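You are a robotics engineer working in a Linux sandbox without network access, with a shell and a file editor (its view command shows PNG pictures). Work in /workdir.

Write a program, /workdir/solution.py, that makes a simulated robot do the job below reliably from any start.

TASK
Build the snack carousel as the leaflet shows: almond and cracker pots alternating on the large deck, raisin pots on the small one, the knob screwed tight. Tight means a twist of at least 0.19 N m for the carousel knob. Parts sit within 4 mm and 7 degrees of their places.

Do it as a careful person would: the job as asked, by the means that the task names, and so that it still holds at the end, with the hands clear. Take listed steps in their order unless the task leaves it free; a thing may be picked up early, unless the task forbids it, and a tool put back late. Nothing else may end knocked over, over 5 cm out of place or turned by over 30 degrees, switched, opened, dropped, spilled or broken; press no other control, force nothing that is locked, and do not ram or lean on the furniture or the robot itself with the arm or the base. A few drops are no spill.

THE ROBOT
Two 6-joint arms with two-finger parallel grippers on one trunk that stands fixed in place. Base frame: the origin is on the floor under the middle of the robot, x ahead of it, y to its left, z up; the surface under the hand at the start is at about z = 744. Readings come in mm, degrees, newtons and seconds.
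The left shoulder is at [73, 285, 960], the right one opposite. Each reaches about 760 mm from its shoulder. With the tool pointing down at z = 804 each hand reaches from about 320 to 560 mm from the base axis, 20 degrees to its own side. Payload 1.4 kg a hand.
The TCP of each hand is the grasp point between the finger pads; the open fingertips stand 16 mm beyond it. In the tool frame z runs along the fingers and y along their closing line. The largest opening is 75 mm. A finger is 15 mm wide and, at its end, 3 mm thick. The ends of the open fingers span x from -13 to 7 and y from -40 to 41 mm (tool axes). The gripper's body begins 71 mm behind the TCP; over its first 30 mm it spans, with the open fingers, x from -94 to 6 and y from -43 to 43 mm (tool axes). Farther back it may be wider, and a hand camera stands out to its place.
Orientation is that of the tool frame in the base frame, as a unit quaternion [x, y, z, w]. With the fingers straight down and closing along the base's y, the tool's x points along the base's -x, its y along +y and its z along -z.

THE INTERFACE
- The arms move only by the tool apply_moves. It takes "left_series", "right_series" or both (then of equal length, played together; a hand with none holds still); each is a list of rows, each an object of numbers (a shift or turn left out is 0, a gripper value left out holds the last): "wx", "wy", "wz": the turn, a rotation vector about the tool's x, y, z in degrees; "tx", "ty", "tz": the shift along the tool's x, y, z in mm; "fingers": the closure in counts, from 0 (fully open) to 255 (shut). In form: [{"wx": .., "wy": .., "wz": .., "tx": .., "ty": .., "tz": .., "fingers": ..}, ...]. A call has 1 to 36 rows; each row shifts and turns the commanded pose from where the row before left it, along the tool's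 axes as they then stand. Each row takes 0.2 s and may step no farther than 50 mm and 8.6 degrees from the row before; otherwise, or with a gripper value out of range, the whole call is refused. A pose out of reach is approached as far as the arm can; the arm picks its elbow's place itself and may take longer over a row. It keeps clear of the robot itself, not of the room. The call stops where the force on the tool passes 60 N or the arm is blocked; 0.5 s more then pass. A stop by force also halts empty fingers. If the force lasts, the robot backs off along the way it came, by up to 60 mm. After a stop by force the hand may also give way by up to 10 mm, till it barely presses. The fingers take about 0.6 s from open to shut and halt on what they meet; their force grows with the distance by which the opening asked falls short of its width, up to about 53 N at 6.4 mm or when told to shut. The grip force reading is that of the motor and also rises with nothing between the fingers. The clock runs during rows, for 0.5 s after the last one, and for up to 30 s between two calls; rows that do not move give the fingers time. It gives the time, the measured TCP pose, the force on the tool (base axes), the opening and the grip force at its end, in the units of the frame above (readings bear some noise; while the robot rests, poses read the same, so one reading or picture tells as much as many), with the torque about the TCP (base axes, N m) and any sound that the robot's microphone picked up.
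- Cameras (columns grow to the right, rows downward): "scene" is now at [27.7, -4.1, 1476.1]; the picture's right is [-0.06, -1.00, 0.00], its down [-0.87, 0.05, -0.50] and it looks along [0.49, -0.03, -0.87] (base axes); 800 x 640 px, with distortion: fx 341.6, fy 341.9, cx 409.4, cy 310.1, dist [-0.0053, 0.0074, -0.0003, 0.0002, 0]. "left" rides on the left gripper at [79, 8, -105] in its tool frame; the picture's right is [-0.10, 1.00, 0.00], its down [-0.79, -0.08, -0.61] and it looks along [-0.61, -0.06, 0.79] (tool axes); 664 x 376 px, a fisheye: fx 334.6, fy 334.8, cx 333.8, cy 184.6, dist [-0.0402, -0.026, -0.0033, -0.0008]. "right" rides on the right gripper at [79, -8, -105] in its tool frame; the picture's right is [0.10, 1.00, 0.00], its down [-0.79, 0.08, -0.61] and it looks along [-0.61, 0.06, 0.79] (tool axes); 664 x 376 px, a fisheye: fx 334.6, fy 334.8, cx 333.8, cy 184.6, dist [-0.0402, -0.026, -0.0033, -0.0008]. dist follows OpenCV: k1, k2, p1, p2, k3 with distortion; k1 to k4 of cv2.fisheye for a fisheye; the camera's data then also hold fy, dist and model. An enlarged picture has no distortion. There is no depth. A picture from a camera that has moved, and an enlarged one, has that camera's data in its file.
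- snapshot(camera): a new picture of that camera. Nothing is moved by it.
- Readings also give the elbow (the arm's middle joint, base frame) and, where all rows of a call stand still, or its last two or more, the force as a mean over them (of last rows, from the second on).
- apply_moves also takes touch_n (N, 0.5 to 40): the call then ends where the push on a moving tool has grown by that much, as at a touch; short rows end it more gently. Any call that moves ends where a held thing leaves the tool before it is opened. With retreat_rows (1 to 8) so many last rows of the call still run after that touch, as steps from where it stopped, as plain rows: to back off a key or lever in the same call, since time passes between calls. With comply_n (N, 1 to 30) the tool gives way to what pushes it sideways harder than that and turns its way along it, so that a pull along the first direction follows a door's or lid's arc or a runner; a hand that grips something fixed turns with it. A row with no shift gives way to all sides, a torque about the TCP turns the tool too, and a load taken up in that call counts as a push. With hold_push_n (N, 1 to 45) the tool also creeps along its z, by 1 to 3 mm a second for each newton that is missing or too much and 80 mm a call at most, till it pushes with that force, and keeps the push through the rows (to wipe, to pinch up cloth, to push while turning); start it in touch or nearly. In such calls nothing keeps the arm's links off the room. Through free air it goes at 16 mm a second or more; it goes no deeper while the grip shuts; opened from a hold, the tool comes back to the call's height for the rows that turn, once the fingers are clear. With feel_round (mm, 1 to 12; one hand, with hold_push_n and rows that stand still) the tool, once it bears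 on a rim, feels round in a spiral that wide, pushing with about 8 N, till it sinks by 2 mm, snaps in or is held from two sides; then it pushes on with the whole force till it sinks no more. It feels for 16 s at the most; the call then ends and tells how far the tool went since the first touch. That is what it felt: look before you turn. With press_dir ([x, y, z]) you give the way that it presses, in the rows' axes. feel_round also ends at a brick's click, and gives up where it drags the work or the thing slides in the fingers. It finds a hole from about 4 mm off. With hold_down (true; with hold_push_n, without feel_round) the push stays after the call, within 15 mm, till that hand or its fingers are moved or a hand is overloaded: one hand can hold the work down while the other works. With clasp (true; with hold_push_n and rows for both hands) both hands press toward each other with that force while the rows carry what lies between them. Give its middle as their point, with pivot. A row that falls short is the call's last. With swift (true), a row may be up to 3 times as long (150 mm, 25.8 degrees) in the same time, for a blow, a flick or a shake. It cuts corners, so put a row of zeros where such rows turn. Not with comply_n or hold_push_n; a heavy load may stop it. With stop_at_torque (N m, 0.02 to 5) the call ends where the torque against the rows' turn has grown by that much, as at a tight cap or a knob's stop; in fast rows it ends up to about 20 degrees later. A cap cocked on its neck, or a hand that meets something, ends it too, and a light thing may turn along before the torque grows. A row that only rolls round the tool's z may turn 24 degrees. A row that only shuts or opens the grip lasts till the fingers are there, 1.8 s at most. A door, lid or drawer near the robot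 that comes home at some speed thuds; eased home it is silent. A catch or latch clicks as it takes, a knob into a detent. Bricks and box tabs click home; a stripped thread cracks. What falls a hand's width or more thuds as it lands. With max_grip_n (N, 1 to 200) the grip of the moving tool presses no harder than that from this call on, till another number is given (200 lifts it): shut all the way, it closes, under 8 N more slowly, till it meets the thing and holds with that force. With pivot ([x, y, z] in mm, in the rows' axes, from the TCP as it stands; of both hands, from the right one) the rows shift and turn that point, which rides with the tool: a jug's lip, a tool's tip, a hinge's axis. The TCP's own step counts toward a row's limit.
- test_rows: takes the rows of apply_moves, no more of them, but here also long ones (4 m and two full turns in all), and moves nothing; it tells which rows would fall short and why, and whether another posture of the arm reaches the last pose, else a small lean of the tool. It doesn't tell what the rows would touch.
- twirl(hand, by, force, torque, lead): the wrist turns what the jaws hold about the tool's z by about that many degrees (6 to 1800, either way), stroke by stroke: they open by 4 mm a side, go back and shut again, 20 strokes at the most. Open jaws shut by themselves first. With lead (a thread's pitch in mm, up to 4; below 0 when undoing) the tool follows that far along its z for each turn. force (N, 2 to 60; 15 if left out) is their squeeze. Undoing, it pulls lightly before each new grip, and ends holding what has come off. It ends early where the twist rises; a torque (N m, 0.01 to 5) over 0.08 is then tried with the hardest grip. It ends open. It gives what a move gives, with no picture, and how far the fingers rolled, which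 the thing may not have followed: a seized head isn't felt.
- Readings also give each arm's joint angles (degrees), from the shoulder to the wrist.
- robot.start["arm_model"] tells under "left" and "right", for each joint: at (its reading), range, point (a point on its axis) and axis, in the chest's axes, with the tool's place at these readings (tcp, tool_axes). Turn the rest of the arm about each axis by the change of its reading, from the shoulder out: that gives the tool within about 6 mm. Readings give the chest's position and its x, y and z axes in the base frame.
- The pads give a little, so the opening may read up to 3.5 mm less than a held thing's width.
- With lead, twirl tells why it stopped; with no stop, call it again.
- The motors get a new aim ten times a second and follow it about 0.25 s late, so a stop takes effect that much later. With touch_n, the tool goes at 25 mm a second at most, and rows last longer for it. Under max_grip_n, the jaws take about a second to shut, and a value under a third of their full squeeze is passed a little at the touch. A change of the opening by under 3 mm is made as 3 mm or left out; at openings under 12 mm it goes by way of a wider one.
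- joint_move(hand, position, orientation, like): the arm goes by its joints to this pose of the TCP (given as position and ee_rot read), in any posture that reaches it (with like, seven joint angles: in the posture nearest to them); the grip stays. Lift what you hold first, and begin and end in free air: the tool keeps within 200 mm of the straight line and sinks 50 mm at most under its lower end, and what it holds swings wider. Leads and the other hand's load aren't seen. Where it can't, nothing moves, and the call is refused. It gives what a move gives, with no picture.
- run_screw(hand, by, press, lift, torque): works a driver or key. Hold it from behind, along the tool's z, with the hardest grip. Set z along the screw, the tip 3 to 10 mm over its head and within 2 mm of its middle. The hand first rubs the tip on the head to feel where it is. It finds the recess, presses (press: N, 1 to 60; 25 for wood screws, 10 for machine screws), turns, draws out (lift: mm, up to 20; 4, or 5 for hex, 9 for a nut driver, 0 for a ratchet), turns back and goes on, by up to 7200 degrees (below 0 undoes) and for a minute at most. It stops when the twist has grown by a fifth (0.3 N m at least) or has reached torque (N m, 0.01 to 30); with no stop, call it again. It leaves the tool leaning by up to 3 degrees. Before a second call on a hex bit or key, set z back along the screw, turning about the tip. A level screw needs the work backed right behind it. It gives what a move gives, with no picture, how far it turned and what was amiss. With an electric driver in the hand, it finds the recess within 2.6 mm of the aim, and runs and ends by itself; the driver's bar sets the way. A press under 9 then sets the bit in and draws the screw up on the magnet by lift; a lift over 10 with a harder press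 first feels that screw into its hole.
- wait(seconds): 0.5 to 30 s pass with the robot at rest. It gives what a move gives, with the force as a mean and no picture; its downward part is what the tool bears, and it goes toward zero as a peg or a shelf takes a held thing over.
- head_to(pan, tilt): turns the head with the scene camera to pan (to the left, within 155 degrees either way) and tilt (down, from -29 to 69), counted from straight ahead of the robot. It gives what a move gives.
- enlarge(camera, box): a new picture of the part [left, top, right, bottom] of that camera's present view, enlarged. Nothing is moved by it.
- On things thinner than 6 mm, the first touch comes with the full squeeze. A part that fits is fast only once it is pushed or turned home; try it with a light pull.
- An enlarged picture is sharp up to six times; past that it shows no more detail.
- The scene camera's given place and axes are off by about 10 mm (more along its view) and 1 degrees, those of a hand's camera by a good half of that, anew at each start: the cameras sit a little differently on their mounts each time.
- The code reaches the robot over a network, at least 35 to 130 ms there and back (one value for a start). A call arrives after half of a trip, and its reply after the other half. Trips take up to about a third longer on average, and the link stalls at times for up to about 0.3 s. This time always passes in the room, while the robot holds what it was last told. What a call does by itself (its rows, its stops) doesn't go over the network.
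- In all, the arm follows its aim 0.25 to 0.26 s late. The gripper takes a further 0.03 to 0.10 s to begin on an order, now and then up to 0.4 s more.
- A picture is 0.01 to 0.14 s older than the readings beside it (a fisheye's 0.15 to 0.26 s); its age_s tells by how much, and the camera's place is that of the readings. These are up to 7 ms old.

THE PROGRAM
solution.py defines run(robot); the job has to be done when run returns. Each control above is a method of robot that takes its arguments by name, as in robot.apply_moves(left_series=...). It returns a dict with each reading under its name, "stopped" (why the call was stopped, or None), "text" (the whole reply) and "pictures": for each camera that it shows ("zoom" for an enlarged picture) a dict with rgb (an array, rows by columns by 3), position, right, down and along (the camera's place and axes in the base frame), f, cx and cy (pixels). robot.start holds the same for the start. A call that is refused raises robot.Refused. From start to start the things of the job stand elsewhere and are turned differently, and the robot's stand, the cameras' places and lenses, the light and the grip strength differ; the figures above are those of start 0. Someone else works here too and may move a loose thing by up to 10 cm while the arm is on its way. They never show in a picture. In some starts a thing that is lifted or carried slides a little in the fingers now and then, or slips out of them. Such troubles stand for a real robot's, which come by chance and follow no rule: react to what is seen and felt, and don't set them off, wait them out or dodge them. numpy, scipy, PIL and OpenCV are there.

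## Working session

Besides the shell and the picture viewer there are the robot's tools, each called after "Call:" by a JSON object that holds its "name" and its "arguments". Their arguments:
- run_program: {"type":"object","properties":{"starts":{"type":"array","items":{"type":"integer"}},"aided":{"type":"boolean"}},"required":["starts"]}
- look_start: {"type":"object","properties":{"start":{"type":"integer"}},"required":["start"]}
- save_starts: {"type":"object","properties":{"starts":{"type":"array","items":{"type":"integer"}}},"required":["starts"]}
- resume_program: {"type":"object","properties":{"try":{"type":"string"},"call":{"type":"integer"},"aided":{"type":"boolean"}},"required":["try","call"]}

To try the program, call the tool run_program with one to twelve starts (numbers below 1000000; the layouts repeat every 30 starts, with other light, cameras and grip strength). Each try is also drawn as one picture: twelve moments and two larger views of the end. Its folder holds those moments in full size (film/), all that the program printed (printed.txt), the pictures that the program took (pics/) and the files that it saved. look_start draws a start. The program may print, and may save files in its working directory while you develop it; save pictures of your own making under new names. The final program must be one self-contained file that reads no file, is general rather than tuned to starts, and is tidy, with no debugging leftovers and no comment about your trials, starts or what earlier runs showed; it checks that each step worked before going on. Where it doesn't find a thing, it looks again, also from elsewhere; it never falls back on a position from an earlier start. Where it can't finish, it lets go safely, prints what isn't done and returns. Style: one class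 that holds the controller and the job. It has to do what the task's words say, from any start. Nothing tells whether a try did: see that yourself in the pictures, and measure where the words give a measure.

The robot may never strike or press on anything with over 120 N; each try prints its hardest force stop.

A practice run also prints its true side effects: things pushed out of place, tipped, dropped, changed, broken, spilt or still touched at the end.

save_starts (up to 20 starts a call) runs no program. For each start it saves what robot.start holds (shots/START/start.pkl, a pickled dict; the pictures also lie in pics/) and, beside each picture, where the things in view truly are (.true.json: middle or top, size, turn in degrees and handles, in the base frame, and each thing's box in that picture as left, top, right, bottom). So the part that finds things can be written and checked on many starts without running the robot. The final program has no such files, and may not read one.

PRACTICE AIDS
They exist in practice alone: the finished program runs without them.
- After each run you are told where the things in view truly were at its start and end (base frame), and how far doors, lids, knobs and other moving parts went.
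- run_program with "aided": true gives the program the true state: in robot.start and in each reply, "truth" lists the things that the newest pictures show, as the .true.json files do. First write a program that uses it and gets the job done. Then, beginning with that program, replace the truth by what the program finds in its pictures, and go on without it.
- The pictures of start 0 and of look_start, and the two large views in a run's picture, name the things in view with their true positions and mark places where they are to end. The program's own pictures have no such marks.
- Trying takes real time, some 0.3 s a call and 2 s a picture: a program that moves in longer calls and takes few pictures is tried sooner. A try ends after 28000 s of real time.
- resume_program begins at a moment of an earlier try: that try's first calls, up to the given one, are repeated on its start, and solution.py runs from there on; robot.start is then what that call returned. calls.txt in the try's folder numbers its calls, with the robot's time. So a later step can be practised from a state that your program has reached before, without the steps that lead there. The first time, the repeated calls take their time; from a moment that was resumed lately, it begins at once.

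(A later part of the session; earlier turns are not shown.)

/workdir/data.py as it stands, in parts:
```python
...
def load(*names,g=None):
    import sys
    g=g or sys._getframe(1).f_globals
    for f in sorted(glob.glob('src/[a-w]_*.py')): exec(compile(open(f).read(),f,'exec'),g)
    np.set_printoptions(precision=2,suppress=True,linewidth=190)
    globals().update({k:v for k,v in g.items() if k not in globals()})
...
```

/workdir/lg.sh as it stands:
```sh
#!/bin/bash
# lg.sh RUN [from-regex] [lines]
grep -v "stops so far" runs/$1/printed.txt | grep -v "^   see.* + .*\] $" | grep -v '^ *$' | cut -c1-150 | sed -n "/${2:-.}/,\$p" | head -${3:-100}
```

```bash
cd /workdir && cat src/e_plan.py
```

```text
# ---------------------------------------------------------------- planning

FAR = 30.0  # A clearance beyond this many mm is of no interest.
AROUND = np.arange(0, 360, 7.5)
# Where a part may be held: height on its axis, the tool's z at that point, and a cost.
POT_HOLDS = [(53, 2, 0), (54, 8, 0.5), (42, 4, 0.4), (42, 10, 0.9), (30, 8, 1), (14, 8, 1.5)]
HOLDS = {
    "almond pot": POT_HOLDS,
    "cracker pot": POT_HOLDS,
    "raisin pot": [(39, 2, 0), (40, 8, 0.5), (30, 4, 0.4), (30, 10, 0.9), (20, 8, 1), (10, 8, 1.5)],
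    "bearing": [(6, 8, 0), (6, 10.5, 0), (6, 12.5, 0.6)],
    "collar": [(4.7, 9, 0), (4.7, 11.8, 0), (4.7, 13.3, 0.6)],
    "short spacer": [(9, 7.5, 0), (9, 10, 0.3), (9, 12.5, 1)],
    "long spacer": [(27, 4, 0), (29, 8, 0.3), (31, 11, 1), (20, 8, 0.7)],
    "knob": [(27, 3, 0), (27, 8, 0.4), (27, 11, 1)],
    "large deck": [(26, 3, 0), (28, 8, 0.7)],
    "small deck": [(24, 4, 0), (25, 8, 0.7)],
}


class Room:
    """What an arm has to keep clear of: parts, furniture and the balls that fill the other arm."""

    TRUNK = frame(pos=[60, 0, 875]), np.array([100, 420, 20])

    def __init__(self, parts, furniture, boxes=(), balls=None):
        self.parts, self.balls, self.boxes = parts, balls, [self.TRUNK, *furniture.boxes, *boxes]
        self.floors, self.pegs = [furniture.table, furniture.board], furniture.pegs

    def clearance(self, middles, radii):
        """For each set of balls, the gap to the nearest thing. Fingertips may come close to table and board."""
        points, sizes = middles.reshape(-1, 3), np.tile(radii, len(middles))
        gaps, low = np.full(len(points), FAR), points[:, 2] - sizes < TABLE + FAR
        ground = np.min([box_distance(floor, points[low]) for floor in self.floors], 0) - sizes[low]
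        gaps[low] = np.min([ground + 4 * np.clip(ground * 5, -1, 1) * (sizes[low] < 3),
                            *(box_distance(peg, points[low]) - sizes[low] for peg in self.pegs)], 0)
        for box in self.boxes:
            gaps = np.minimum(gaps, box_distance(box, points) - sizes)
        if self.balls:
            gaps = np.minimum(gaps, (cdist(points, self.balls[0]) - self.balls[1] - 35).min(1) - sizes)
        lengths = np.sum(points ** 2, 1)
        for part in self.parts:
            reach = np.hypot(part.radius, part.height / 2) + sizes + FAR
            near = np.flatnonzero(lengths - 2 * points @ part.middle + part.middle @ part.middle < reach ** 2)
            gaps[near] = np.minimum(gaps[near], part.distance(points[near]) - sizes[near])
        return (gaps - np.clip(sizes / 4 - 1, 0, 3)).reshape(middles.shape[:2]).min(1)


def box_distance(box, points):
    outside = np.abs(carry(inverse(box[0]), points)) - box[1]
    return norm(np.maximum(outside, 0)) + np.minimum(outside.max(-1), 0)


def load_balls(held):
    """Balls along the rims and flanks of a held part."""
    return np.pad(np.vstack(list(held.rims())), ((0, 0), (0, 1)), constant_values=3)


def grip_on(part, lean, height, depth):
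    """The tool's pose in the part's frame."""
    rot = spin([0, 1, 0], 180 + lean)
    return frame(rot, height * part.scale * UP - rot @ [depth / 4 - 3, 0, depth])


def grips_for(part):
    """Grips that lean off the part's axis by any angle, and their costs."""
    choices = list(itertools.product(range(-175, 181, 5), HOLDS[part.kind]))
    return (np.array([grip_on(part, lean, *hold[:2]) for lean, hold in choices]),
            np.array([hold[2] + min(abs(lean), 60) / 40 for lean, hold in choices]))


def tools_around(part, grips):
    """Tool poses for each grip at each angle round the part's axis."""
    return (part.pose @ frame(spin(UP, AROUND)) @ grips[:, None]).reshape(-1, 4, 4)


def way_out(tools):
    """The direction along which open fingers come to a part and leave it: between upward and their own length."""
    closing = tools[..., :3, 1]
    return unit(2 * (UP - closing[..., 2:] * closing) - tools[..., :3, 2])


def strain(arm, room, balls, *stages):
    """The cost of having the tool at each of these poses in every stage; infinite where it cannot be there."""
    cost, alive = np.zeros((2, len(stages[0]))), np.arange(len(stages[0]))
    for tools in stages:
        joints, leeway = arm.solve(tools[alive])
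        fit = leeway > 0
        fit[fit] = room.clearance(*arm_balls(arm, joints[fit], balls[::-9])) > 0
        alive, joints, leeway = alive[fit], joints[fit], leeway[fit]
        clearance = room.clearance(*arm_balls(arm, joints, balls))
        cost[:, alive] = np.maximum(cost[:, alive], [3 / (leeway + 1.5), 8 / (np.maximum(clearance, 0) + 0.7)])
        alive = alive[clearance > 0]
    total = np.full(len(stages[0]), np.inf)
    total[alive] = cost[:, alive].sum(0)
    return total


def opening_for(part, gap):
    return min(part.girth + 2 * gap, 75.0)


def taking_costs(arm, room, part, grips):
    tools = tools_around(part, grips)
    stages = [shifted(tools, distance * way_out(tools)) for distance in (0, 10, 22, 40)]
    return strain(arm, room, hand_balls(arm, opening_for(part, 6)), *stages).reshape(len(grips), -1)


def setting_costs(arm, room, goal, grips, entry):
    """Costs of lowering a part by `entry` mm to its goal, and how far above the goal the hand has to let go."""
    tools, balls = tools_around(goal, grips), hand_balls(arm, opening_for(goal, 5))
    cost = strain(arm, room, balls, shifted(tools, (entry + 20) * UP), shifted(tools, entry * UP))
    best, short = np.full(len(tools), np.inf), np.zeros(len(tools))
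    for height in np.linspace(entry, 0, 2 + int(entry / 8))[1:]:
        alive = np.isfinite(cost)
        cost[alive] = np.maximum(cost[alive], strain(arm, room, balls, shifted(tools[alive], height * UP)))
        if height < max(1, entry - 40):
            better = cost + height / 12 < best
            best[better], short[better] = cost[better] + height / 12, height
    return best.reshape(len(grips), -1), short.reshape(len(grips), -1)


def longest_stroke(arm, room, knob, grips):
    """The grip that turns the knob farthest in one stroke, placed where the stroke begins, and its degrees."""
    tools = tools_around(knob, grips)
    balls = hand_balls(arm, opening_for(knob, 10)) + [0, 0, 0, 4]
    free = strain(arm, room, balls, shifted(tools, 3 * UP), shifted(tools, -8 * UP)).reshape(len(grips), -1) < 3
    runs = np.cumprod([np.roll(free, i, 1) for i in range(21)], 0).sum(0)
    i, j = np.unravel_index(np.argmax(runs - 3 * grips[:, 2, 2, None] * free), runs.shape)
    return frame(spin(UP, AROUND[j])) @ grips[i], (runs[i, j] - 1) * AROUND[1]


class Planner:
    """Finds the cheapest way to get a part to a seat, or else out of the way, with stops to grip it anew."""

    REGRIP = 5

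    def __init__(self, arms, room, stops, seat=None, entry=0):
        self.room, self.stops, self.seat = room, stops, seat
        self.grips, self.grip_costs = grips_for(seat or stops[0])
        # For each arm and grip: where to carry the part, and the cost from there on.
        self.targets = {arm: np.full(len(self.grips), seat) for arm in arms}
        self.onward = {arm: setting_costs(arm, room, seat, self.grips, entry)[0].min(1) if seat
                       else np.full(len(self.grips), np.inf) for arm in arms}

    @cached_property
    def stop_costs(self):
        return [{arm: taking_costs(arm, self.room, stop, self.grips).min(1) for arm in self.onward} for stop in self.stops]

    def allow_another_stop(self):
        leaving = [min(np.min(costs[arm] + self.grip_costs + onward) for arm, onward in self.onward.items())
                   if self.seat else 0 for costs in self.stop_costs]
        for stop, costs, cost in zip(self.stops, self.stop_costs, leaving):
            for arm, onward in self.onward.items():
                total = costs[arm] + cost + self.REGRIP * (1 + stop.tilt / 90)
                self.targets[arm][total < onward] = stop
                np.minimum(onward, total, out=onward)

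    def best(self, parts):
        """The arm, the part, the grip on it and where to carry it; None if there is no way."""
        ways = [(arm, part, shape, taking_costs(arm, self.room, shape, self.grips) + self.grip_costs[:, None]
                 + norm(part.middle - (self.seat or part).middle) / 400)
                for arm in self.onward for part in parts
                for shape in ([part, part.flipped] if part.kind in WASHERS and part.tilt > 45 else [part])]
        for stops in range(5):
            arm, part, shape, taking = min(ways, key=lambda way: np.min(way[3] + self.onward[way[0]][:, None]))
            total = taking + self.onward[arm][:, None]
            if total.min() < 10 * (stops + 1):
                i, j = np.unravel_index(total.argmin(), total.shape)
                print(' plan', arm.side, part.kind, part.middle.round(), 'tilt %.0f lean %d hold %d cost %.1f take %.1f stops %d' % (shape.tilt, i // len(HOLDS[part.kind]) * 5 - 175, i % len(HOLDS[part.kind]), total[i, j], taking[i, j], stops), 'seat' if self.targets[arm][i] is self.seat else (self.targets[arm][i].middle.round(), self.targets[arm][i].axis))  #D
                part.pose = shape.pose
                return arm, part, frame(spin(UP, AROUND[j])) @ self.grips[i], self.targets[arm][i]
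            self.allow_another_stop()
        return None


def outlooks(arm, room, view, points, count, leans, random):
    """Joint angles, unlike one another, at which a hand's camera with this view shows all the points best."""
    turns = random.uniform([-170, leans[0], -30], [170, leans[1], 30], (6000, 3)).T
    rots = spin(UP, turns[0]) @ spin([0, 1, 0], 180 - turns[1]) @ spin([1, 0, 0], turns[2])
    sights = arm.mount[:3, 3] + random.uniform(200, 420, (len(rots), 1)) * unit([-0.4, 0, 1])
    tools = frame(rots, random.choice(points, len(rots)) - np.einsum("nij,nj->ni", rots, sights))
    tools = tools[strain(arm, room, hand_balls(arm, 75) + [0, 0, 0, 25], tools) < 1.5]
    joints, cameras = arm.solve(tools)[0], tools @ arm.mount
    sights = cameras[:, None, :3, 3] - points
    detail = np.array([view.shows(points, 15, camera) for camera in cameras]) * (300 * sights[..., 2] / norm(sights) ** 2) ** 2
    seen, novelty, chosen = np.zeros(len(points)), np.ones(len(tools)), []
    for _ in range(min(count, len(tools))):
        best = np.argmax((1 - np.exp(-detail)) @ np.exp(-seen) * novelty)
        seen += detail[best]
        novelty = np.minimum(novelty, np.sqrt(norm((joints - joints[best]) / [50, 60, 80, 70, 70, 90])))
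        chosen.append(joints[best])
    return sorted(chosen, key=lambda angles: angles[5])


def vantages(arm, room, part, closing, count):
    """Joint angles at which a hand's camera sees, from one or two sides, a part that the other hand holds along this line."""
    bearings, leans, extras = np.mgrid[-120:121:8, 14:47:8, 0:121:30].reshape(3, -1)
    rots = spin(UP, bearings) @ spin([0, 1, 0], 180 - leans)
    sights = arm.mount[:3, 3] + (200 + part.radius + extras)[:, None] * unit([-0.55, 0, 1])
    tools = frame(rots, part.middle - np.einsum("nij,nj->ni", rots, sights))
    costs = (strain(arm, room, hand_balls(arm, 75) + [0, 0, 0, 15], tools) + extras / 100 + abs(leans - 34) / 30
             + 2 * (rots[..., 1] @ closing) ** 2)
    if count == 2:
        costs = costs[:, None] + costs - np.clip(arm.kinematics.sign * (bearings - bearings[:, None]), 0, 50) / 16
    return arm.solve(tools[list(np.unravel_index(costs.argmin(), costs.shape))])[0] if np.isfinite(costs.min()) else []


def low_way(arm, room, balls, ends):
    """Joint angles that carry a part as low over the table, and as far from its edge, as is practical."""
    tools = arm.chain(ends)[0]
    start, end = (tools @ arm.held.pose)[:, :3, 3]
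    count = 3 + int(max(norm((end - start)[:2]) / 16, np.abs(ends[1] - ends[0]).max() / 8))
    tools = arm.chain(np.linspace(*ends, count))[0]
    heights, sides = np.arange(TABLE + 18, max(start[2], end[2], TABLE + 110) + 50, 14), np.arange(-4, 5) * 24
    places = (np.linspace(start, end, count)[:, None, None] * [1, 1, 0] + heights[:, None] * UP
              + sides[:, None, None] * unit(np.cross(UP, end - start)))

    def solve(stations, points):
        rots = tools[stations, :3, :3]
        return arm.solve(frame(rots, points - rots @ arm.held.pose[:3, 3]).reshape(-1, 4, 4))

    joints, leeway = solve(np.arange(count)[:, None, None], places)
    clearance, points = np.full(len(joints), -10.0), places.reshape(-1, 3)
    clearance[leeway > -1] = room.clearance(*arm_balls(arm, joints[leeway > -1], balls[::-2]))
    from_edge = -box_distance(room.floors[0], points * [1, 1, 0] + (TABLE - 120) * UP)
    costs = (4 + (points[:, 2] - TABLE) / 30 - from_edge / 40 + np.maximum(18 - clearance, 0) ** 2).reshape(places.shape[:3])
    moves = np.mgrid[-1:2, -1:2, -1:2].T.transpose(2, 1, 0, 3)
    cell, goal = (np.array([i, 4, np.abs(heights - point[2]).argmin()]) for i, point in ((0, start), (count - 1, end)))
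    to_go = np.full(costs.shape, 1e9)
    for _ in range(sum(costs.shape) * 2):
        to_go = ndimage.grey_erosion(to_go, structure=-3 * norm(moves), mode="constant", cval=1e9) + costs
        to_go[tuple(goal)] = 0
    cells, to_go = [cell], np.pad(to_go, 1, constant_values=1e9)
    while (cell != goal).any():
        cell = min(cell + moves.reshape(-1, 3), key=lambda near: to_go[tuple(near + 1)] + 3 * norm(near - cells[-1]))
        cells.append(cell)
    cells = np.array(cells).T
    path = np.vstack([ends[0], solve(cells[0], places[tuple(cells)])[0][1:-1], ends[1]])
    return (path[:-2] + 2 * path[1:-1] + path[2:]) / 4


def route(arm, room, balls, goal):
    """Joint angles along a short, clear way from where the arm is to the goal; None if there is none."""
    ends = np.stack([arm.joints, goal])
    tools = arm.chain(ends)[0]
    end_gaps = room.clearance(*arm_balls(arm, ends, balls))
    low, high = arm.kinematics.limits.T + arm.errors[6:12]

    def via(*poses):
        return list(np.clip(arm.solve(np.array(poses))[0], low + 3, high - 3))

    lifts = sorted(itertools.product((0, 30, 70, 120, 180), repeat=2), key=sum)
    detours = [via(shifted(tools[0], a * UP), shifted(tools[1], b * UP)) for a, b in lifts]
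    random = np.random.default_rng(0)
    detours += [via(*shifted(tools, random.normal([-20, 0, 80], 45, (2, 3)))) for _ in range(40)]
    detours += [[first, (first + last) / 2 + random.normal([0, -15, 0, 0, 0, 0], 10).clip(-20, 20), last]
                for first, last in detours]
    best, best_slack = None, -np.inf
    for detour, gap in ([(low_way(arm, room, balls, ends), 10)] if arm.held else []) + [(detour, 22) for detour in detours]:
        corners = [ends[0], *np.clip(detour, low + 2, high - 2), ends[1]]
        path = np.vstack([np.linspace(a, b, 2 + int(norm((b - a) * [1, 1, 0.8, 0.5, 0.4, 0.25]))) for a, b in zip(corners, corners[1:])])
        middles, radii = arm_balls(arm, path, balls)
        gone = np.r_[0, np.cumsum(norm(np.diff(middles[:, 0], axis=0)))]
        wanted = np.minimum(np.minimum(end_gaps[0] + 0.15 * gone, end_gaps[1] + 0.15 * (gone[-1] - gone)) - 3, gap)
        slack = np.min(room.clearance(middles, radii) - wanted)
        if slack > best_slack:
            best, best_slack = path, slack
        if slack > 0:
            break
    if arm.held and gap > 10 or best_slack < 0: print('   route gap', gap, 'slack %.1f' % best_slack, end_gaps)  #D
    return best if best_slack > -8 else None


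def paced(poses, step, step_degrees):
    """Poses picked along a path, a row apart, starting and ending gently."""
    turns = norm(turn_of(np.swapaxes(poses[:-1, :3, :3], 1, 2) @ poses[1:, :3, :3]))
    gone = np.r_[0, np.cumsum(np.maximum(norm(np.diff(poses[:, :3, 3], axis=0)) / step, turns / step_degrees) + 1e-9)]
    count = int(np.ceil(gone[-1] + min(1.7, gone[-1])))
    pace = np.minimum(np.minimum(np.arange(count) + 1, count - np.arange(count)) * 0.4, 1)
    marks = np.interp(np.cumsum(pace) / pace.sum() * gone[-1], gone, np.arange(len(gone)))
    return [blend(poses[i], poses[i + 1], mark - i) for mark in marks for i in [min(int(mark), len(poses) - 2)]]
```

View /workdir/runs/018_start0/film.png

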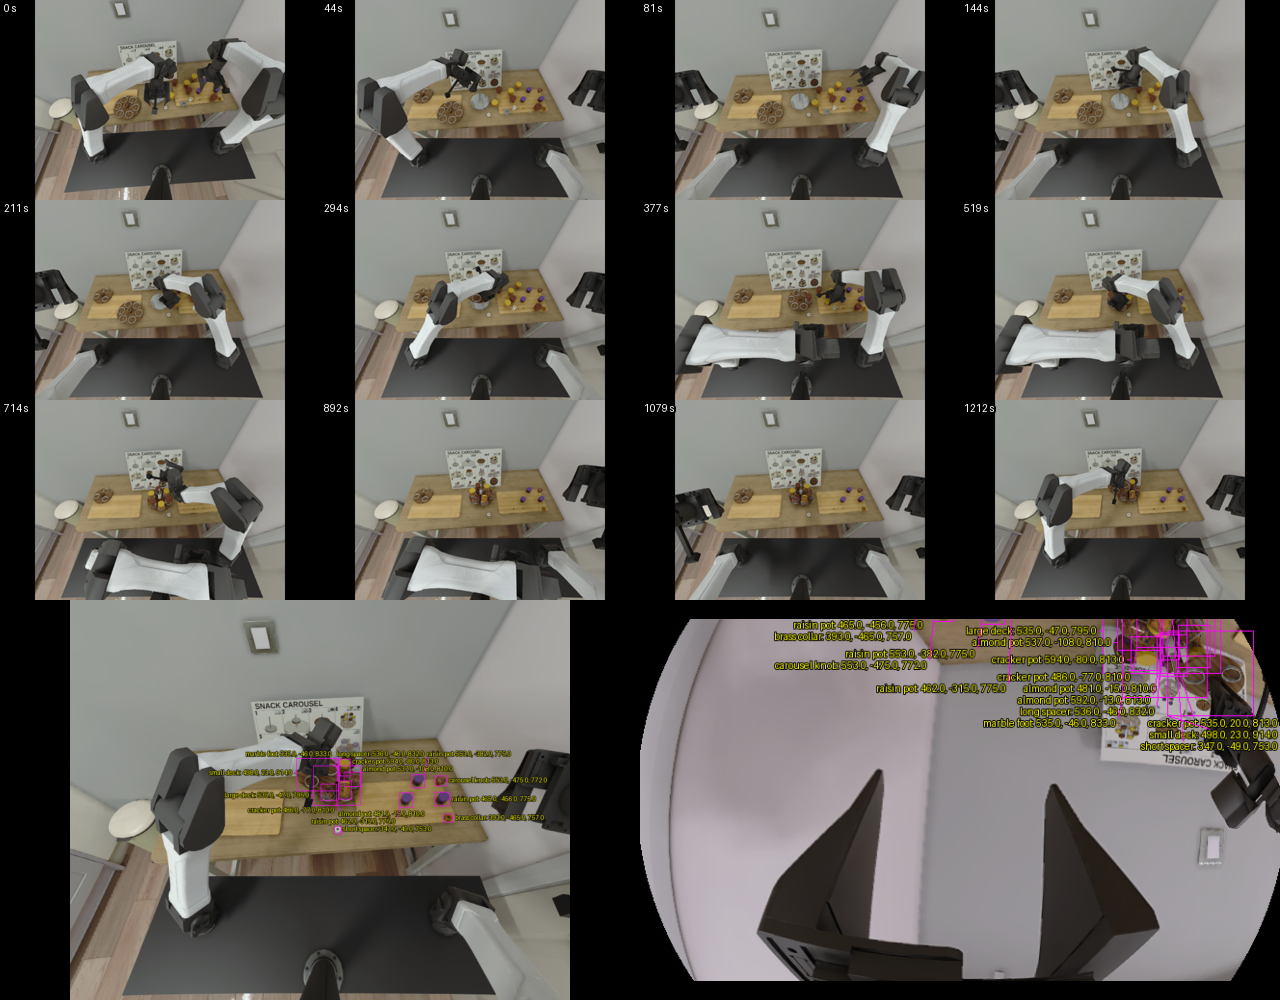

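```bash
cd /workdir && cat > jl.py <<'E'
import pickle,sys,numpy as np
np.set_printoptions(precision=0,suppress=True,linewidth=170)
L=pickle.load(open(f'runs/{sys.argv[1]}/log.pkl','rb')); side=sys.argv[2]
for i in range(int(sys.argv[3]),int(sys.argv[4])+1):
    n,k,r=L[i]
    if side+'_series' in k: print(i,len(k[side+'_series']),'t',r['t'],np.array(r[side+'_joint angles']),np.array(r[side+'_position']),r[side+'_width'],r['stopped'] or '')
E
python3 jl.py 018_start0 left 160 200; ./lg.sh 018_start0 'STEP pot 0 call 168' 12; python3 -c "
import pickle
L=pickle.load(open('runs/018_start0/log.pkl','rb'));print(L[0][2]['arm_model']['left']['range'])"
```

```text
160 6 t 297.5 [ 49.  48.   0.  69.  61. 118. -91.] [456.  19. 878.] 27.8 
161 6 t 299.3 [ 49.  50.   0.  71.  56. 118. -91.] [457.  19. 854.] 27.8 
162 6 t 301.1 [ 49.  52.   0.  73.  52. 118. -91.] [457.  18. 830.] 27.8 
163 6 t 302.9 [ 49.  55.   0.  74.  49. 118. -91.] [457.  18. 804.] 27.8 
164 4 t 304.3 [ 49.  55.   0.  74.  49. 118. -91.] [457.  18. 804.] 27.8 
165 3 t 305.7 [ 49.  55.   0.  74.  49. 118. -91.] [457.  18. 802.] 39.0 
166 6 t 307.5 [ 49.  52.   0.  71.  55. 118. -91.] [457.  18. 838.] 39.0 
169 36 t 320.5 [ 36. -24.   0.  78.  82. 111.  56.] [ 258.  185. 1207.] 39.0 
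170 5 t 322.3 [-18. -39.   0.  92.  78.  86.   0.] [ 221.  340. 1166.] 39.0 
183 18 t 346.1 [ 67.   9.   0. 109.  40. 120.  56.] [254. -20. 932.] 74.9 
186 23 t 349.2 [ 87.   8.   0. 103.  60. 125.  80.] [136. -31. 952.] 74.9 
195 23 t 366.1 [ 87.   8.   0. 103.  60. 125.  80.] [136. -32. 953.] 74.9 
STEP pot 0 call 168 t 308.6
 plan right almond pot [ 460. -227.  777.] tilt 0 lean 0 hold 0 cost 2.4 take 1.8 stops 0 seat
  closed 44.7/45.6 [ 0.6 -0.4 -0.4]
   hold 185+0.78/0.6 182+0.82/0.7 [-1.1  0.1  0.3] [ 0.1  0.8 -0.1]
   peck [-0.6 -0.5] [-0.1 -0.3 -6.1]
   turn 42 of 43 share -0.1 [-1.2 -0.8  0.4]
   sits 0.86 off 1.1 tilt 0.9
STEP pot 0 call 194 t 362.0
 plan right cracker pot [ 419. -180.  777.] tilt 0 lean 0 hold 0 cost 2.3 take 1.7 stops 0 seat
  closed 44.7/45.6 [-0.4 -0.  -1. ]
   route gap 22 slack -24.9 [10.7 27. ]
   hold 206+0.85/0.6 [-0.7 -0.   0.5] [0.3 0.4 0.2]
[[-148.0, 173.0], [-88.0, 118.0], [0.0, 0.0], [2.0, 175.0], [-88.0, 88.0], [2.0, 178.0], [-118.0, 118.0]]
```

```bash
cd /workdir && cat cmdlog.py t2.py; python3 -c "
import pickle
L=pickle.load(open('runs/018_start0/log.pkl','rb'))
for i in (186,195): print(L[i][2]['text']); print([k for k in L[i][2]])
import numpy as np
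np.set_printoptions(precision=0,suppress=True,linewidth=170)
print(np.array([[r[k] for k in ('tx','ty','tz','wx','wy','wz')] for r in L[186][1]['left_series']]).T)
"; grep -n "def arm_balls" -A22 src/b_shapes.py;  grep -n "def hand_balls" -B3 -A25 src/b_shapes.py
```

```text
from data import *; load()
def commanded(run):
    """per apply_moves call: index, side, rows, commanded joints (all rows), read joints, commanded pose, reading"""
    L=pickle.load(open(run+'/log.pkl','rb')); st=dict(pickle.load(open('shots/0/start.pkl','rb'))); st.update({k:v for k,v in L[0][2].items() if k!='pictures'})
    A={h:Arm(h,st) for h in('left','right')}; out=[]
    for i,(n,k,r) in list(enumerate(L))[1:]:
        for h,a in A.items():
            if h+'_position' in r: a.read(r)
            if h+'_series' in k:
                P=[a.command]
                for row in k[h+'_series']: P.append(P[-1]@frame(rotation([row[x] for x in('wx','wy','wz')]),[row[x] for x in('tx','ty','tz')]))
                odd=bool(r['stopped'] or 'hold_push_n' in k); a.command=a.reading if odd else P[-1]
                out.append(dict(i=i,side=h,n=len(P)-1,odd=odd,qc=a.kinematics.solve(np.array(P))[0],q=a.kinematics.solve(a.reading[None])[0][0],C=P[-1],C0=P[0],R=a.reading,F=a.force,T=a.torque,K=a.kinematics,w=a.width))
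    return out
from findtest import *
exec(open('src/x_rec.py').read())
run='runs/016_start19'
x,V=recorded(run); S=pickle.load(open(run+'/state.pkl','rb'))
for call,kind in((62,'bearing'),(98,'large deck'),(177,'almond pot')):
    restore(x,S['states'][call]); sc=x.scene
    if kind in POTS: seat=sc.ring_seat(sc.stack[-1],min(sc.free_rings(sc.stack[-1]),key=lambda r:abs(x.ring_angles(sc.stack[-1])[r]))); entry=6
    else: seat=sc.next_seat(kind); entry=sc.foot.top[2]-seat.pose[2,3]
    parts=[p for p in sc.loose if p.kind==kind]
    for p in parts:
        arm,part,grip,target=Planner(x.arms,x.room(),sc.stops(kind),seat,entry).best([p])
        sc.loose.remove(part); arm.held=part.at(inverse(grip)); t0=x.staging(arm,part.pose@grip,UP,22); q=arm.solve(t0[None])[0]; arm.angles=(q-arm.deviation(q,arm.errors,0))[0]
        c,_=setting_costs(arm,x.room(),seat,grip[None],entry); t1=x.staging(arm,seat.pose@frame(spin(UP,AROUND[c.argmin()]))@grip,UP,entry+20)
        t=time.time(); path=route(arm,x.room(arm),x.balls(arm),arm.solve(t1[None])[0][0]); P=np.array(paced(arm.chain(path)[0],20,7.3))@arm.held.pose
        print('%.1fs'%(time.time()-t)); print(P[:,:3,3].T.round().astype(int)); arm.held=None; sc.loose.append(part)
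t: 349.2
left_position: [136.3, -31.2, 952.5]
left_ee_rot: [0.035, 0.951, -0.035, 0.304]
left_ft_force: [0.1, 0.3, -0.7]
left_wrist_torque: [-0.04, 0.01, -0.04]
left_width: 74.9
left_grip_force: 0.1
left_joint angles: [87.1, 8.4, 0.0, 103.3, 60.0, 124.8, 80.3]
left_elbow: [62.8, 241.1, 1221.0]
left hand out of reach, approached as far as the arm can: row 4 (row 4: the arm would meet the robot's body; short by 5.0 mm and 0.0 degrees)
right_position: [412.8, -30.0, 859.0]
right_ee_rot: [0.548, 0.836, -0.01, -0.007]
right_ft_force: [-0.3, -1.3, -0.4]
right_wrist_torque: [0.04, 0.04, 0.03]
right_width: 44.7
right_grip_force: 19.6
right_joint angles: [31.7, 41.8, 0.0, 75.1, 64.5, 89.8, 98.2]
right_elbow: [227.2, -197.1, 1156.9]
left joints allow a turn about the tool's z of: [120.0, -30.0]
chest position: [-0.1, -0.1, 960.0]
chest axes: [[1.0, 0.0, 0.0], [0.0, 1.0, 0.0], [0.0, 0.0, 1.0]]
head pan, tilt: [0.1, 57.0]
['stopped', 'text', 't', 'left_position', 'left_ee_rot', 'left_ft_force', 'left_wrist_torque', 'left_width', 'left_grip_force', 'left_joint angles', 'left_elbow', 'left hand out of reach, approached as far as the arm can', 'right_position', 'right_ee_rot', 'right_ft_force', 'right_wrist_torque', 'right_width', 'right_grip_force', 'right_joint angles', 'right_elbow', "left joints allow a turn about the tool's z of", 'chest position', 'chest axes', 'head pan, tilt', 'pictures']
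t: 366.1
left_position: [135.5, -31.9, 953.2]
left_ee_rot: [0.035, 0.951, -0.036, 0.304]
left_ft_force: [0.0, 0.8, -0.9]
left_wrist_torque: [-0.01, 0.0, -0.02]
left_width: 74.9
left_grip_force: 0.1
left_joint angles: [87.2, 8.4, 0.0, 103.1, 60.2, 124.8, 80.5]
left_elbow: [62.8, 241.1, 1221.0]
left hand out of reach, approached as far as the arm can: row 1 (row 1: the arm would meet the robot's body; short by 44.0 mm and 3.0 degrees)
right_position: [457.7, -49.4, 873.7]
right_ee_rot: [0.6, 0.8, -0.015, -0.002]
right_ft_force: [-0.3, -0.2, -1.1]
right_wrist_torque: [0.03, 0.02, -0.01]
right_width: 55.9
right_grip_force: 0.0
right_joint angles: [27.2, 47.8, 0.0, 61.2, 72.7, 90.6, 101.0]
right_elbow: [251.9, -201.8, 1137.0]
left joints allow a turn about the tool's z of: [120.0, -30.0]
chest position: [-0.1, -0.1, 960.0]
chest axes: [[1.0, 0.0, 0.0], [0.0, 1.0, 0.0], [0.0, 0.0, 1.0]]
head pan, tilt: [0.1, 57.0]
['stopped', 'text', 't', 'left_position', 'left_ee_rot', 'left_ft_force', 'left_wrist_torque', 'left_width', 'left_grip_force', 'left_joint angles', 'left_elbow', 'left hand out of reach, approached as far as the arm can', 'right_position', 'right_ee_rot', 'right_ft_force', 'right_wrist_torque', 'right_width', 'right_grip_force', 'right_joint angles', 'right_elbow', "left joints allow a turn about the tool's z of", 'chest position', 'chest axes', 'head pan, tilt', 'pictures']
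[[ 10.  21.  26.  25. -28. -37. -36. -35. -34. -32. -31. -29. -27. -24. -22. -19. -16. -14.   3.  26.  28.  23.  11.]
 [ -7.  -9.  -7.  -2.   4.   7.  10.  12.  14.  17.  18.  20.  22.  23.  24.  24.  25.  24.  21.  19.  18.  12.   6.]
 [-13. -21. -28. -30. -10.  -8.  -9. -10. -11. -12. -13. -15. -16. -18. -20. -22. -24. -26.  -9.  17.  18.  16.   8.]
 [ -0.  -0.  -0.   0.   0.   1.   1.   1.   1.   0.   0.   0.  -0.  -0.  -1.  -1.  -1.  -2.  -3.  -3.  -2.  -1.  -0.]
 [  0.   1.   0.  -0.   0.  -0.  -1.  -1.  -1.  -2.  -2.  -2.  -3.  -3.  -3.  -4.  -4.  -4.  -1.   5.   5.   4.   2.]
 [ -0.  -0.  -0.  -0.  -2.  -2.  -2.  -2.  -2.  -2.  -2.  -1.  -1.  -1.  -1.  -0.  -0.   0.   2.   4.   2.   1.   0.]]
196:def arm_balls(arm, joints, balls):
197-    """Middles and radii of balls that fill the arm, led by the given ones that ride on the tool."""
198-    poses, places = arm.chain(joints)
199-    return np.concatenate([carry(poses, balls[:, :3]), LINK_SHARES @ places], 1), np.r_[balls[:, 3], LINK_RADII]
200-
201-
202-def finger_edges(opening):
203-    """Points along both fingers' outlines, as the hand's camera sees them, and their tangents."""
204-    points, tangents = [], []
205-    for a, b in zip(FINGER_OUTLINE, FINGER_OUTLINE[1:]):
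206-        count = max(2, int(norm(b - a) / 3))
207-        points += [a + (b - a) * (i + 0.5) / count + [0, opening / 2, 0] for i in range(count)]
208-        tangents += [unit(b - a)] * count
209-    points, tangents = np.array(points), np.array(tangents)
210-    return np.vstack([points, points * [1, -1, 1]]), np.vstack([tangents, tangents * [-1, 1, -1]])
211-
212-
185-LINK_RADII = np.array([40, 45, 60, 55, 50, 45, 42, 42, 45, 48, 48])
186-
187-
188:def hand_balls(arm, opening):
189-    """Balls (x, y, z, radius) that fill the hand and its camera."""
190-    finger = FINGER_BALLS + [0, opening / 2, 0, 0]
191-    body = BODY_BALLS.copy()
192-    body[:, 1] += arm.mount[1, 3] * np.clip(body[:, 0] / arm.mount[0, 3], 0, 1)
193-    return np.vstack([finger, finger * [1, -1, 1, 1], body])
194-
195-
196-def arm_balls(arm, joints, balls):
197-    """Middles and radii of balls that fill the arm, led by the given ones that ride on the tool."""
198-    poses, places = arm.chain(joints)
199-    return np.concatenate([carry(poses, balls[:, :3]), LINK_SHARES @ places], 1), np.r_[balls[:, 3], LINK_RADII]
200-
201-
202-def finger_edges(opening):
203-    """Points along both fingers' outlines, as the hand's camera sees them, and their tangents."""
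204-    points, tangents = [], []
205-    for a, b in zip(FINGER_OUTLINE, FINGER_OUTLINE[1:]):
206-        count = max(2, int(norm(b - a) / 3))
207-        points += [a + (b - a) * (i + 0.5) / count + [0, opening / 2, 0] for i in range(count)]
208-        tangents += [unit(b - a)] * count
209-    points, tangents = np.array(points), np.array(tangents)
210-    return np.vstack([points, points * [1, -1, 1]]), np.vstack([tangents, tangents * [-1, 1, -1]])
211-
212-
```

```bash
cd /workdir && export OMP_NUM_THREADS=1 OPENBLAS_NUM_THREADS=1; cat findtest.py; cat src/g_room.py; ./lg.sh 018_start10 . 30
```

```text
"""findtest.py RUN... : replays the survey of recorded runs"""
import sys,time; from data import *; load()
def recorded(run,upto=None):
    L=pickle.load(open(run+'/log.pkl','rb')); F=pics(run)[3:]; st=dict(L[0][2]); st['pictures']={c:pic(run+f'/pics/000_{c}.png') for c in('left','right','scene')}
    class R: start=st
    x=CarouselBuilder(R); V={'scene':[],'left':[],'right':[]}; i=0
    for n,(name,k,r) in list(enumerate(L))[1:upto]:
        for a in x.arms:
            if a.side+'_position' in r: a.read(r)
        if r['pictures']:
            c=k['camera']; p=pic(F[i]); i+=1
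            if c!='scene': a=getattr(x,c); p=View(p,a); p.pose=a.camera(p)[0]; p.block_fingers(); p.n=n
            V[c].append(p)
    return x,V
def compare(S,s):
    T=truth(s%30); out=[]
    P=[(p,min([t for t in T if KIND.get(t['name'],t['name'])==p.kind] or T,key=lambda t:norm(np.array(t['centre'])-p.middle))) for p in S.loose]
    A=np.array([p.middle for p,t in P]); B=np.array([t['centre'] for p,t in P]); w=np.ones(len(A))
    for _ in range(6):
        a,b=np.average(A,0,w),np.average(B,0,w); R=Rotation.align_vectors(A-a,B-b,w)[0]; D=A-a-R.apply(B-b); w=1/(1+norm(D)**2/4)**2
    return 'med %.1f '%np.median(norm(D))+' '.join('%s%s/%d(%d)'%(p.kind,d.round(),p.tilt,t['tilt']) for (p,t),d in zip(P,D) if norm(d)>3 or min(abs(p.tilt-t['tilt']),abs(180-p.tilt-t['tilt']))>5)+' missing %s'%S.missing()
if __name__=='__main__':
  for run in [r for a in sys.argv[1:] for r in sorted(glob.glob('runs/'+a))]:
    end=min(pickle.load(open(run+'/state.pkl','rb'))['states'] or [10**6]); x,V=recorded(run,end+1); t=time.time(); W=dict(V)
    x.call=lambda*a,**k:0; x.clear_view=x.look_again=lambda:0; x.overhead_view=lambda:overhead(V['scene'][:3]); x.tour=lambda arm,*a,**k:W.pop(arm.side,[])
    x.survey(); s=int(run.split('start')[1])
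    print(run,'%.0fs scale %.4f (%.4f)'%(time.time()-t,x.scene.scale,true_scale(truth(s%30))),compare(x.scene,s))
    for a in x.arms: print(a.errors)
class Furniture:
    """The table's frame (at the foot, x toward the back), with the wall, the leaflet and the parts' board as boxes."""

    LEAFLET, LEAFLET_LEAN = (424, 300), 33
    BOARD_SIZE, PEGS = (210, 390), [(-70, 76, BOARD), (-70, -2, BOARD)]

    def __init__(self, view, foot):
        self.view, self.origin = view, foot.pose[:3, 3]
        rgb = cv2.GaussianBlur((view.rgb / view.white).astype(np.float32), (0, 0), 1.5)
        rgb[view.blocked > 0] = np.nan
        paper, warmth = rgb.min(2), (rgb[..., 0] - rgb[..., 2]) / (rgb.sum(2) + 0.1)
        turn, back = self.line(paper, 0, np.arange(85, 220), np.arange(-170, 170, 4))
        (width, height), ys, margin = self.LEAFLET, np.arange(-120, 120), -back - np.arange(2, 12)
        right, left = (self.rises(paper, turn + 90, ys + end * width / 2, margin) for end in (-1, 1))
        leaflet = self.frame(turn) @ frame(spin([0, 1, 0], self.LEAFLET_LEAN), [back, ys[np.argmax(right - left)], 0])
        turn, self.wall = self.line(warmth, 90, np.arange(-700, -560), np.arange(-190, 280, 4))
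        turn, fronts = turn - 90, np.arange(-175, -225, -1)
        steps = norm(self.rises(rgb, turn, fronts, np.arange(-400, 400, 4)))
        self.front = fronts[np.argmax(steps > 0.5 * steps.max())] + 3
        self.pose = self.frame(turn)
        self.table = self.pose @ frame(pos=[self.front + 890, 0, -400]), np.array([900, 900, 400])
        self.board = self.find_board(turn, np.array([*self.BOARD_SIZE, 2 * BOARD]) * foot.scale / 2)
        self.pegs = [(self.board[0] @ frame(pos=np.multiply(peg, foot.scale)), np.array([4, 4, 8])) for peg in self.PEGS]
        self.boxes = [(leaflet @ frame(pos=[40, 0, height / 2]), np.array([40, width / 2, height / 2])),
                      (self.pose @ frame(pos=[0, self.wall - 200, 0]), np.array([900, 200, 900])),
                      (self.pose @ frame(pos=[520, 0, 0]), np.array([200, 900, 900]))]

    def frame(self, turn):
        return frame(spin(UP, turn), self.origin)

    def sheet(self, image, turn, xs, ys, height=0):
        """The picture's values on a grid that is turned about the foot."""
        points = np.stack(np.broadcast_arrays(xs[:, None], ys, height), -1)
        return sample(image, self.view.project(carry(self.frame(turn), points)))

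    def rises(self, image, turn, xs, ys):
        return np.nansum(self.sheet(image, turn, xs + 3, ys) - self.sheet(image, turn, xs - 3, ys), 1)

    def line(self, image, turn, xs, ys):
        """Turn and place of the line across which the picture's values rise most."""
        turns = turn + np.arange(-16, 16, 0.5)
        rises = np.array([self.rises(image, turn, xs, ys) for turn in turns])
        return turns[rises.max(1).argmax()], xs[rises.max(0).argmax()]

    def find_board(self, table_turn, half):
        xs, ys = np.arange(-260, 260, 2), np.arange(-640, -20, 2)
        border = np.zeros(half[:2].round().astype(int) + 1)
        border[[0, -1]], border[:, [0, -1]] = 1, -1
        grain, best = cv2.GaussianBlur(self.view.grain, (0, 0), 2), []
        for turn in table_turn + np.arange(-12, 12, 0.5):
            normal = self.view.project(self.origin + spin(UP, turn)[:, 0]) - self.view.project(self.origin)
            crosswise = self.sheet(grain, turn, xs, ys, half[2]) @ doubled(unit(normal))
            match = cv2.filter2D(crosswise, -1, border, borderType=cv2.BORDER_CONSTANT)
            best.append((match.max(), turn, xs[match.max(1).argmax()], ys[match.max(0).argmax()]))
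        _, turn, x, y = max(best)
        return self.frame(turn) @ frame(pos=[x, y, 0]), half

    def chance(self, points):
        """How readily a part is believed to be at these points: not off the table, less so by the leaflet."""
        over = carry(inverse(self.pose), points)[..., 0] > self.front - 60
        gaps = np.array([box_distance(box, points) for box in self.boxes])
        return (over & (gaps.min(0) > -3)) * np.clip(gaps[0] / 60, 0.5, 1)

    def level(self, point):
        return TABLE + self.board[1][2] * (box_distance(self.board, point * [1, 1, 0] + TABLE * UP) < 0)


SURE = 0.87
COUNTS = {"large deck": 1, "small deck": 1, "raisin pot": 3, "cracker pot": 3, "almond pot": 3,
          "bearing": 1, "long spacer": 1, "short spacer": 1, "knob": 1, "collar": 1}


class Trouble(Exception):
    """A step did not work."""


class Scene:
    """What is known of the table: the parts, the furniture, and the filter that ties them to arms and cameras."""

    def __init__(self, view):
        self.head = view.carrier = Head(view.pose)
        finder = Finder([view], [], lambda points: np.abs(points[..., 1]) < 300)
        self.stack, self.pots = list(finder.find(models_of("foot", np.arange(0.86, 1.18, 0.02), [TABLE]), 1, 0.55, 0.45)), []
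        if not self.stack:
            raise Trouble("the foot is not in sight")
        self.foot, self.last_seen = self.stack[0], {}
        self.estimate, self.furniture = Estimate(self.foot.scale), Furniture(view, self.foot)
        finder.chance = self.furniture.chance
        self.loose = [deck for kind in DECKS for deck in finder.find(models_of(kind, [self.scale], self.levels[1:]), 1, 0.65, 0.5)]
        self.restart([], [view])
        for kind in POTS[::-1]:
            for pot in finder.find(models_of(kind, [self.scale], self.levels, True), 3, 0.88, 0.88):
                sight = pot.top - view.eye
                pot.pose = shifted(pot.pose, sight * (self.furniture.level(pot.middle) - pot.lowest) / sight[2])
                self.loose.append(pot)
                self.estimate.enter(pot, [40, 40, 3, 4, 4, 0])
        self.observe(view)

    @property
    def scale(self):
        return self.estimate.scale

    @property
    def levels(self):
        return TABLE + np.array([0, BOARD * self.scale])

    @property
    def carousel(self):
        return [*self.stack, *self.pots]

    @property
    def parts(self):
        return [*self.stack, *self.pots, *self.loose]

    def enter(self, part, shift):
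        """Takes a loose part into the filter; one that stands flat on table or board is held to that."""
        spread = np.array([shift, shift, 3, 4, 4, 4], float)
        if part.tilt < 5:
            part.pose = turn_about(part.on_axis(part.drums[0, 3]), aligning(part.axis, UP)) @ part.pose
            spread[3:] = 0, 0, 5 * (part.kind in DECKS)
            miss = min(self.levels - part.lowest, key=abs)
            if abs(miss) < 3.5:
                part.pose, spread[2] = shifted(part.pose, miss * UP), 0.1
        self.estimate.enter(part, spread)

    def drop(self, part):
        next(group for group in (self.loose, self.pots, self.stack) if part in group).remove(part)
        self.estimate.forget(part)
        self.last_seen[part.kind] = part.middle

    def restart(self, arms, views):
        """Goes through the views afresh, beginning from what is now believed."""
        self.estimate.enter(self.estimate, [4])
        self.estimate.enter(self.head, Head.SPREAD)
        for arm in arms:
            self.estimate.enter(arm, Arm.SPREAD)
        for part in self.parts:
            self.enter(part, 40)
        return [self.observe(view, reaches=(5, 3, 2, 2)) for view in views]

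    def observe(self, view, carried=(), **options):
        if view.carrier is not self.head:
            self.estimate.loosen(view.carrier, Arm.WANDER)
        return self.estimate.observe(view, self.parts, [*self.parts, *carried], **options)

    def missing(self):
        return {kind: lack for kind, count in COUNTS.items() if (lack := count - sum(part.kind == kind for part in self.parts))}

    def lost(self, view):
        """The loose parts that this view should show but does not."""
        found = [(part, Edges.of(view, part, 3, self.parts)) for part in self.loose]
        return [part for part, edges in found if edges.share_in_view > 0.7 and edges.trust.sum() > 15 and support([edges]) < 0.25]

    def follow_carousel(self, view):
        """Finds the carousel anew in a view from overhead, if it is not where it was."""
        def fit():
            return support([Edges.of(view, part, 3, self.parts) for part in self.carousel])

        for shift in 10, 50, 50:
            if fit() < 0.4:
                self.estimate.loosen_together(self.carousel, shift, shift / 3)
                self.estimate.observe(view, self.carousel, self.parts, (5, 3, 2, 2), search=True)

    def perches(self):
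        """The radius and the heights of each floor of the carousel that a stray part may lie on."""
        decks = [part for part in self.stack if part.kind in DECKS]
        return [(deck.radius, deck.pose[2, 3] + deck.drums[2, 2:4]) for deck in decks] or [
            (self.foot.radius, TABLE + self.foot.drums[:1, 3])]

    def search(self, views):
        """Looks for the missing parts in these views, of which the first is from overhead. Gives the doubtful finds."""
        for view in views:
            view.pose = view.carrier.camera(view)[0]
            match_white(view, views[0])
        finder, ratings, foot = Finder(views, self.parts, None), {}, self.foot
        for least, kind in itertools.product((SURE, 0.72, 0.6), COUNTS):
            floors = [(self.furniture.chance, self.furniture.level, [], self.levels)]
            if kind in self.last_seen and norm((self.last_seen[kind] - foot.top)[:2]) < 170:
                floors += [(lambda points, reach=radius + 25: norm((points - foot.top)[..., :2]) < reach, None, self.stack, levels)
                           for radius, levels in self.perches()]
            for finder.chance, finder.level, finder.bases, levels in floors:
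                if kind in self.missing():
                    found = finder.find(models_of(kind, [self.scale], levels), self.missing()[kind], SURE, least)
                    self.loose += found
                    ratings |= found
        for part in ratings:
            self.enter(part, 2)
        return [part for part, rating in ratings.items() if rating < SURE]

    def stops(self, kind):
        """Poses, upright and lying, in which a part can be set down at a few free and handy spots."""
        model, furniture = Part(kind, np.eye(4), self.scale), self.furniture
        reach = max(model.radius, model.height / 2)
        points = level_grid(TABLE + 15, 10).reshape(-1, 3)
        x, y, _ = carry(inverse(furniture.pose), points).T
        flat = np.abs(box_distance((furniture.board[0], furniture.board[1] + 500 * UP), points)) > reach + 8
        gaps = np.min([*(part.distance(points) for part in self.loose), *(box_distance(box, points) - 30 for box in furniture.boxes),
                       *(2 * box_distance(peg, points) - reach for peg in furniture.pegs),
                       2 * (norm(points - self.foot.pose[:3, 3]) - self.sweep) - reach], 0) - reach
        side = y > 200 if kind in DECKS else y < 60
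        merit = np.where(flat & side & (gaps > 15) & (x > furniture.front + reach + 18), np.minimum(gaps, 50), -np.inf)
        stops = []
        for handy in ([440, 300],) if kind in DECKS else ([440, -270], [340, -200], [350, 0]):
            best = np.argmax(merit - norm(points[:, :2] - handy) / 4)
            if np.isfinite(merit[best]):
                lying = range(0, 360, 45) if model.height > model.radius and not stops else ()
                for rot in np.eye(3), *(spin(UP, turn) @ spin([0, 1, 0], 90) for turn in lying):
                    stop = Part.around(kind, points[best], rot[:, 2], self.scale)
                    stops.append(stop.at(shifted(stop.pose, (furniture.level(points[best]) - stop.lowest) * UP)))
                merit[norm(points - points[best]) < 50] = -np.inf
        return stops

    @property
    def sweep(self):
        """How far from the post the table has to be clear for the large deck."""
        return DRUMS["large deck"][0, 4] * self.scale + 14

    def next_seat(self, kind):
        """Where the next part on the post belongs."""
        below = self.stack[-1]
        height = self.foot.on_axis(self.foot.drums[0, 3])[2] if below is self.foot else below.top[2]
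        return Part(kind, frame(pos=[*self.foot.pose[:2, 3], height]), self.scale)

    def riders(self, deck):
        """A deck and the pots on it."""
        return [deck, *(pot for pot in self.pots if (pot.kind == "raisin pot") == (deck.kind == "small deck"))]

    def free_rings(self, deck):
        return [ring for ring in range(len(deck.drums) - 2)
                if all(norm(pot.middle - self.ring_seat(deck, ring).middle) > 25 for pot in self.pots)]

    def ring_seat(self, deck, ring):
        """Where the pot in one of a deck's rings belongs."""
        x, y, z = deck.drums[2 + ring, :3]
        return Part(POTS[2 if deck.kind == "small deck" else ring % 2], frame(pos=carry(deck.pose, [x, y, z])), self.scale)


  find foot 0.68/0*
  find large deck 0.98/0*
  find small deck 0.92/0*
  find raisin pot 1.02/0* 1.02/0* 0.57/0 0.54/0 0.51/0
  find cracker pot 0.98/0* 0.96/0* 0.96/0*
  find almond pot 0.91/0* 0.89/0* 0.53/0 0.71/0 0.51/0 0.64/0 0.55/0 0.64/0
calib 7 8 0.962527653779491
calib 11 19 0.9558349002935344
  find raisin pot 1.18/0* 1.18/0* 0.93/90*
  find cracker pot 1.11/0* 1.12/0* 1.08/0*
  find almond pot 1.07/0* 1.02/0* 0.70/179 0.95/15*
  find bearing 0.89/0*
  find long spacer 0.78/0 0.78/0
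  find short spacer 0.81/0
  find knob 1.03/0*
  find collar 0.92/35*
  find long spacer 0.78/0* 0.78/0
  find short spacer 0.81/0*
  find long spacer 0.95/0*
  find short spacer 0.92/0*
STEP bearing 0 call 80 t 155.4
 plan right cracker pot [ 584. -190.  777.] tilt 0 lean -25 hold 0 cost 7.5 take 2.0 stops 1 (array([460.,  40., 769.]), array([0., 0., 1.]))
  closed 44.8/45.8 [ 0.5 -1.   2.1]
   hold 93+0.74/0.6 [-0.2 -0.   1.3] [ 0.1 -0.2 -0. ]
 plan right almond pot [482. -95. 768.] tilt 0 lean -25 hold 0 cost 7.4 take 1.9 stops 1 (array([ 590., -210.,  777.]), array([0., 0., 1.]))
  closed 45.0/45.8 [-0.7 -0.3 -0.2]
   hold 111+0.75/0.6 [-0.5  0.2  3. ] [ 0.1 -1.1  0. ]
 plan right almond pot [ 589. -211.  777.] tilt 0 lean -25 hold 0 cost 7.4 take 2.0 stops 1 (array([ 460., -100.,  769.]), array([0., 0., 1.]))
  closed 45.0/45.8 [-0.6  0.1  1.3]
   hold 130+0.75/0.7 [0.7 0.1 1.2] [0.2 1.  0. ]
```

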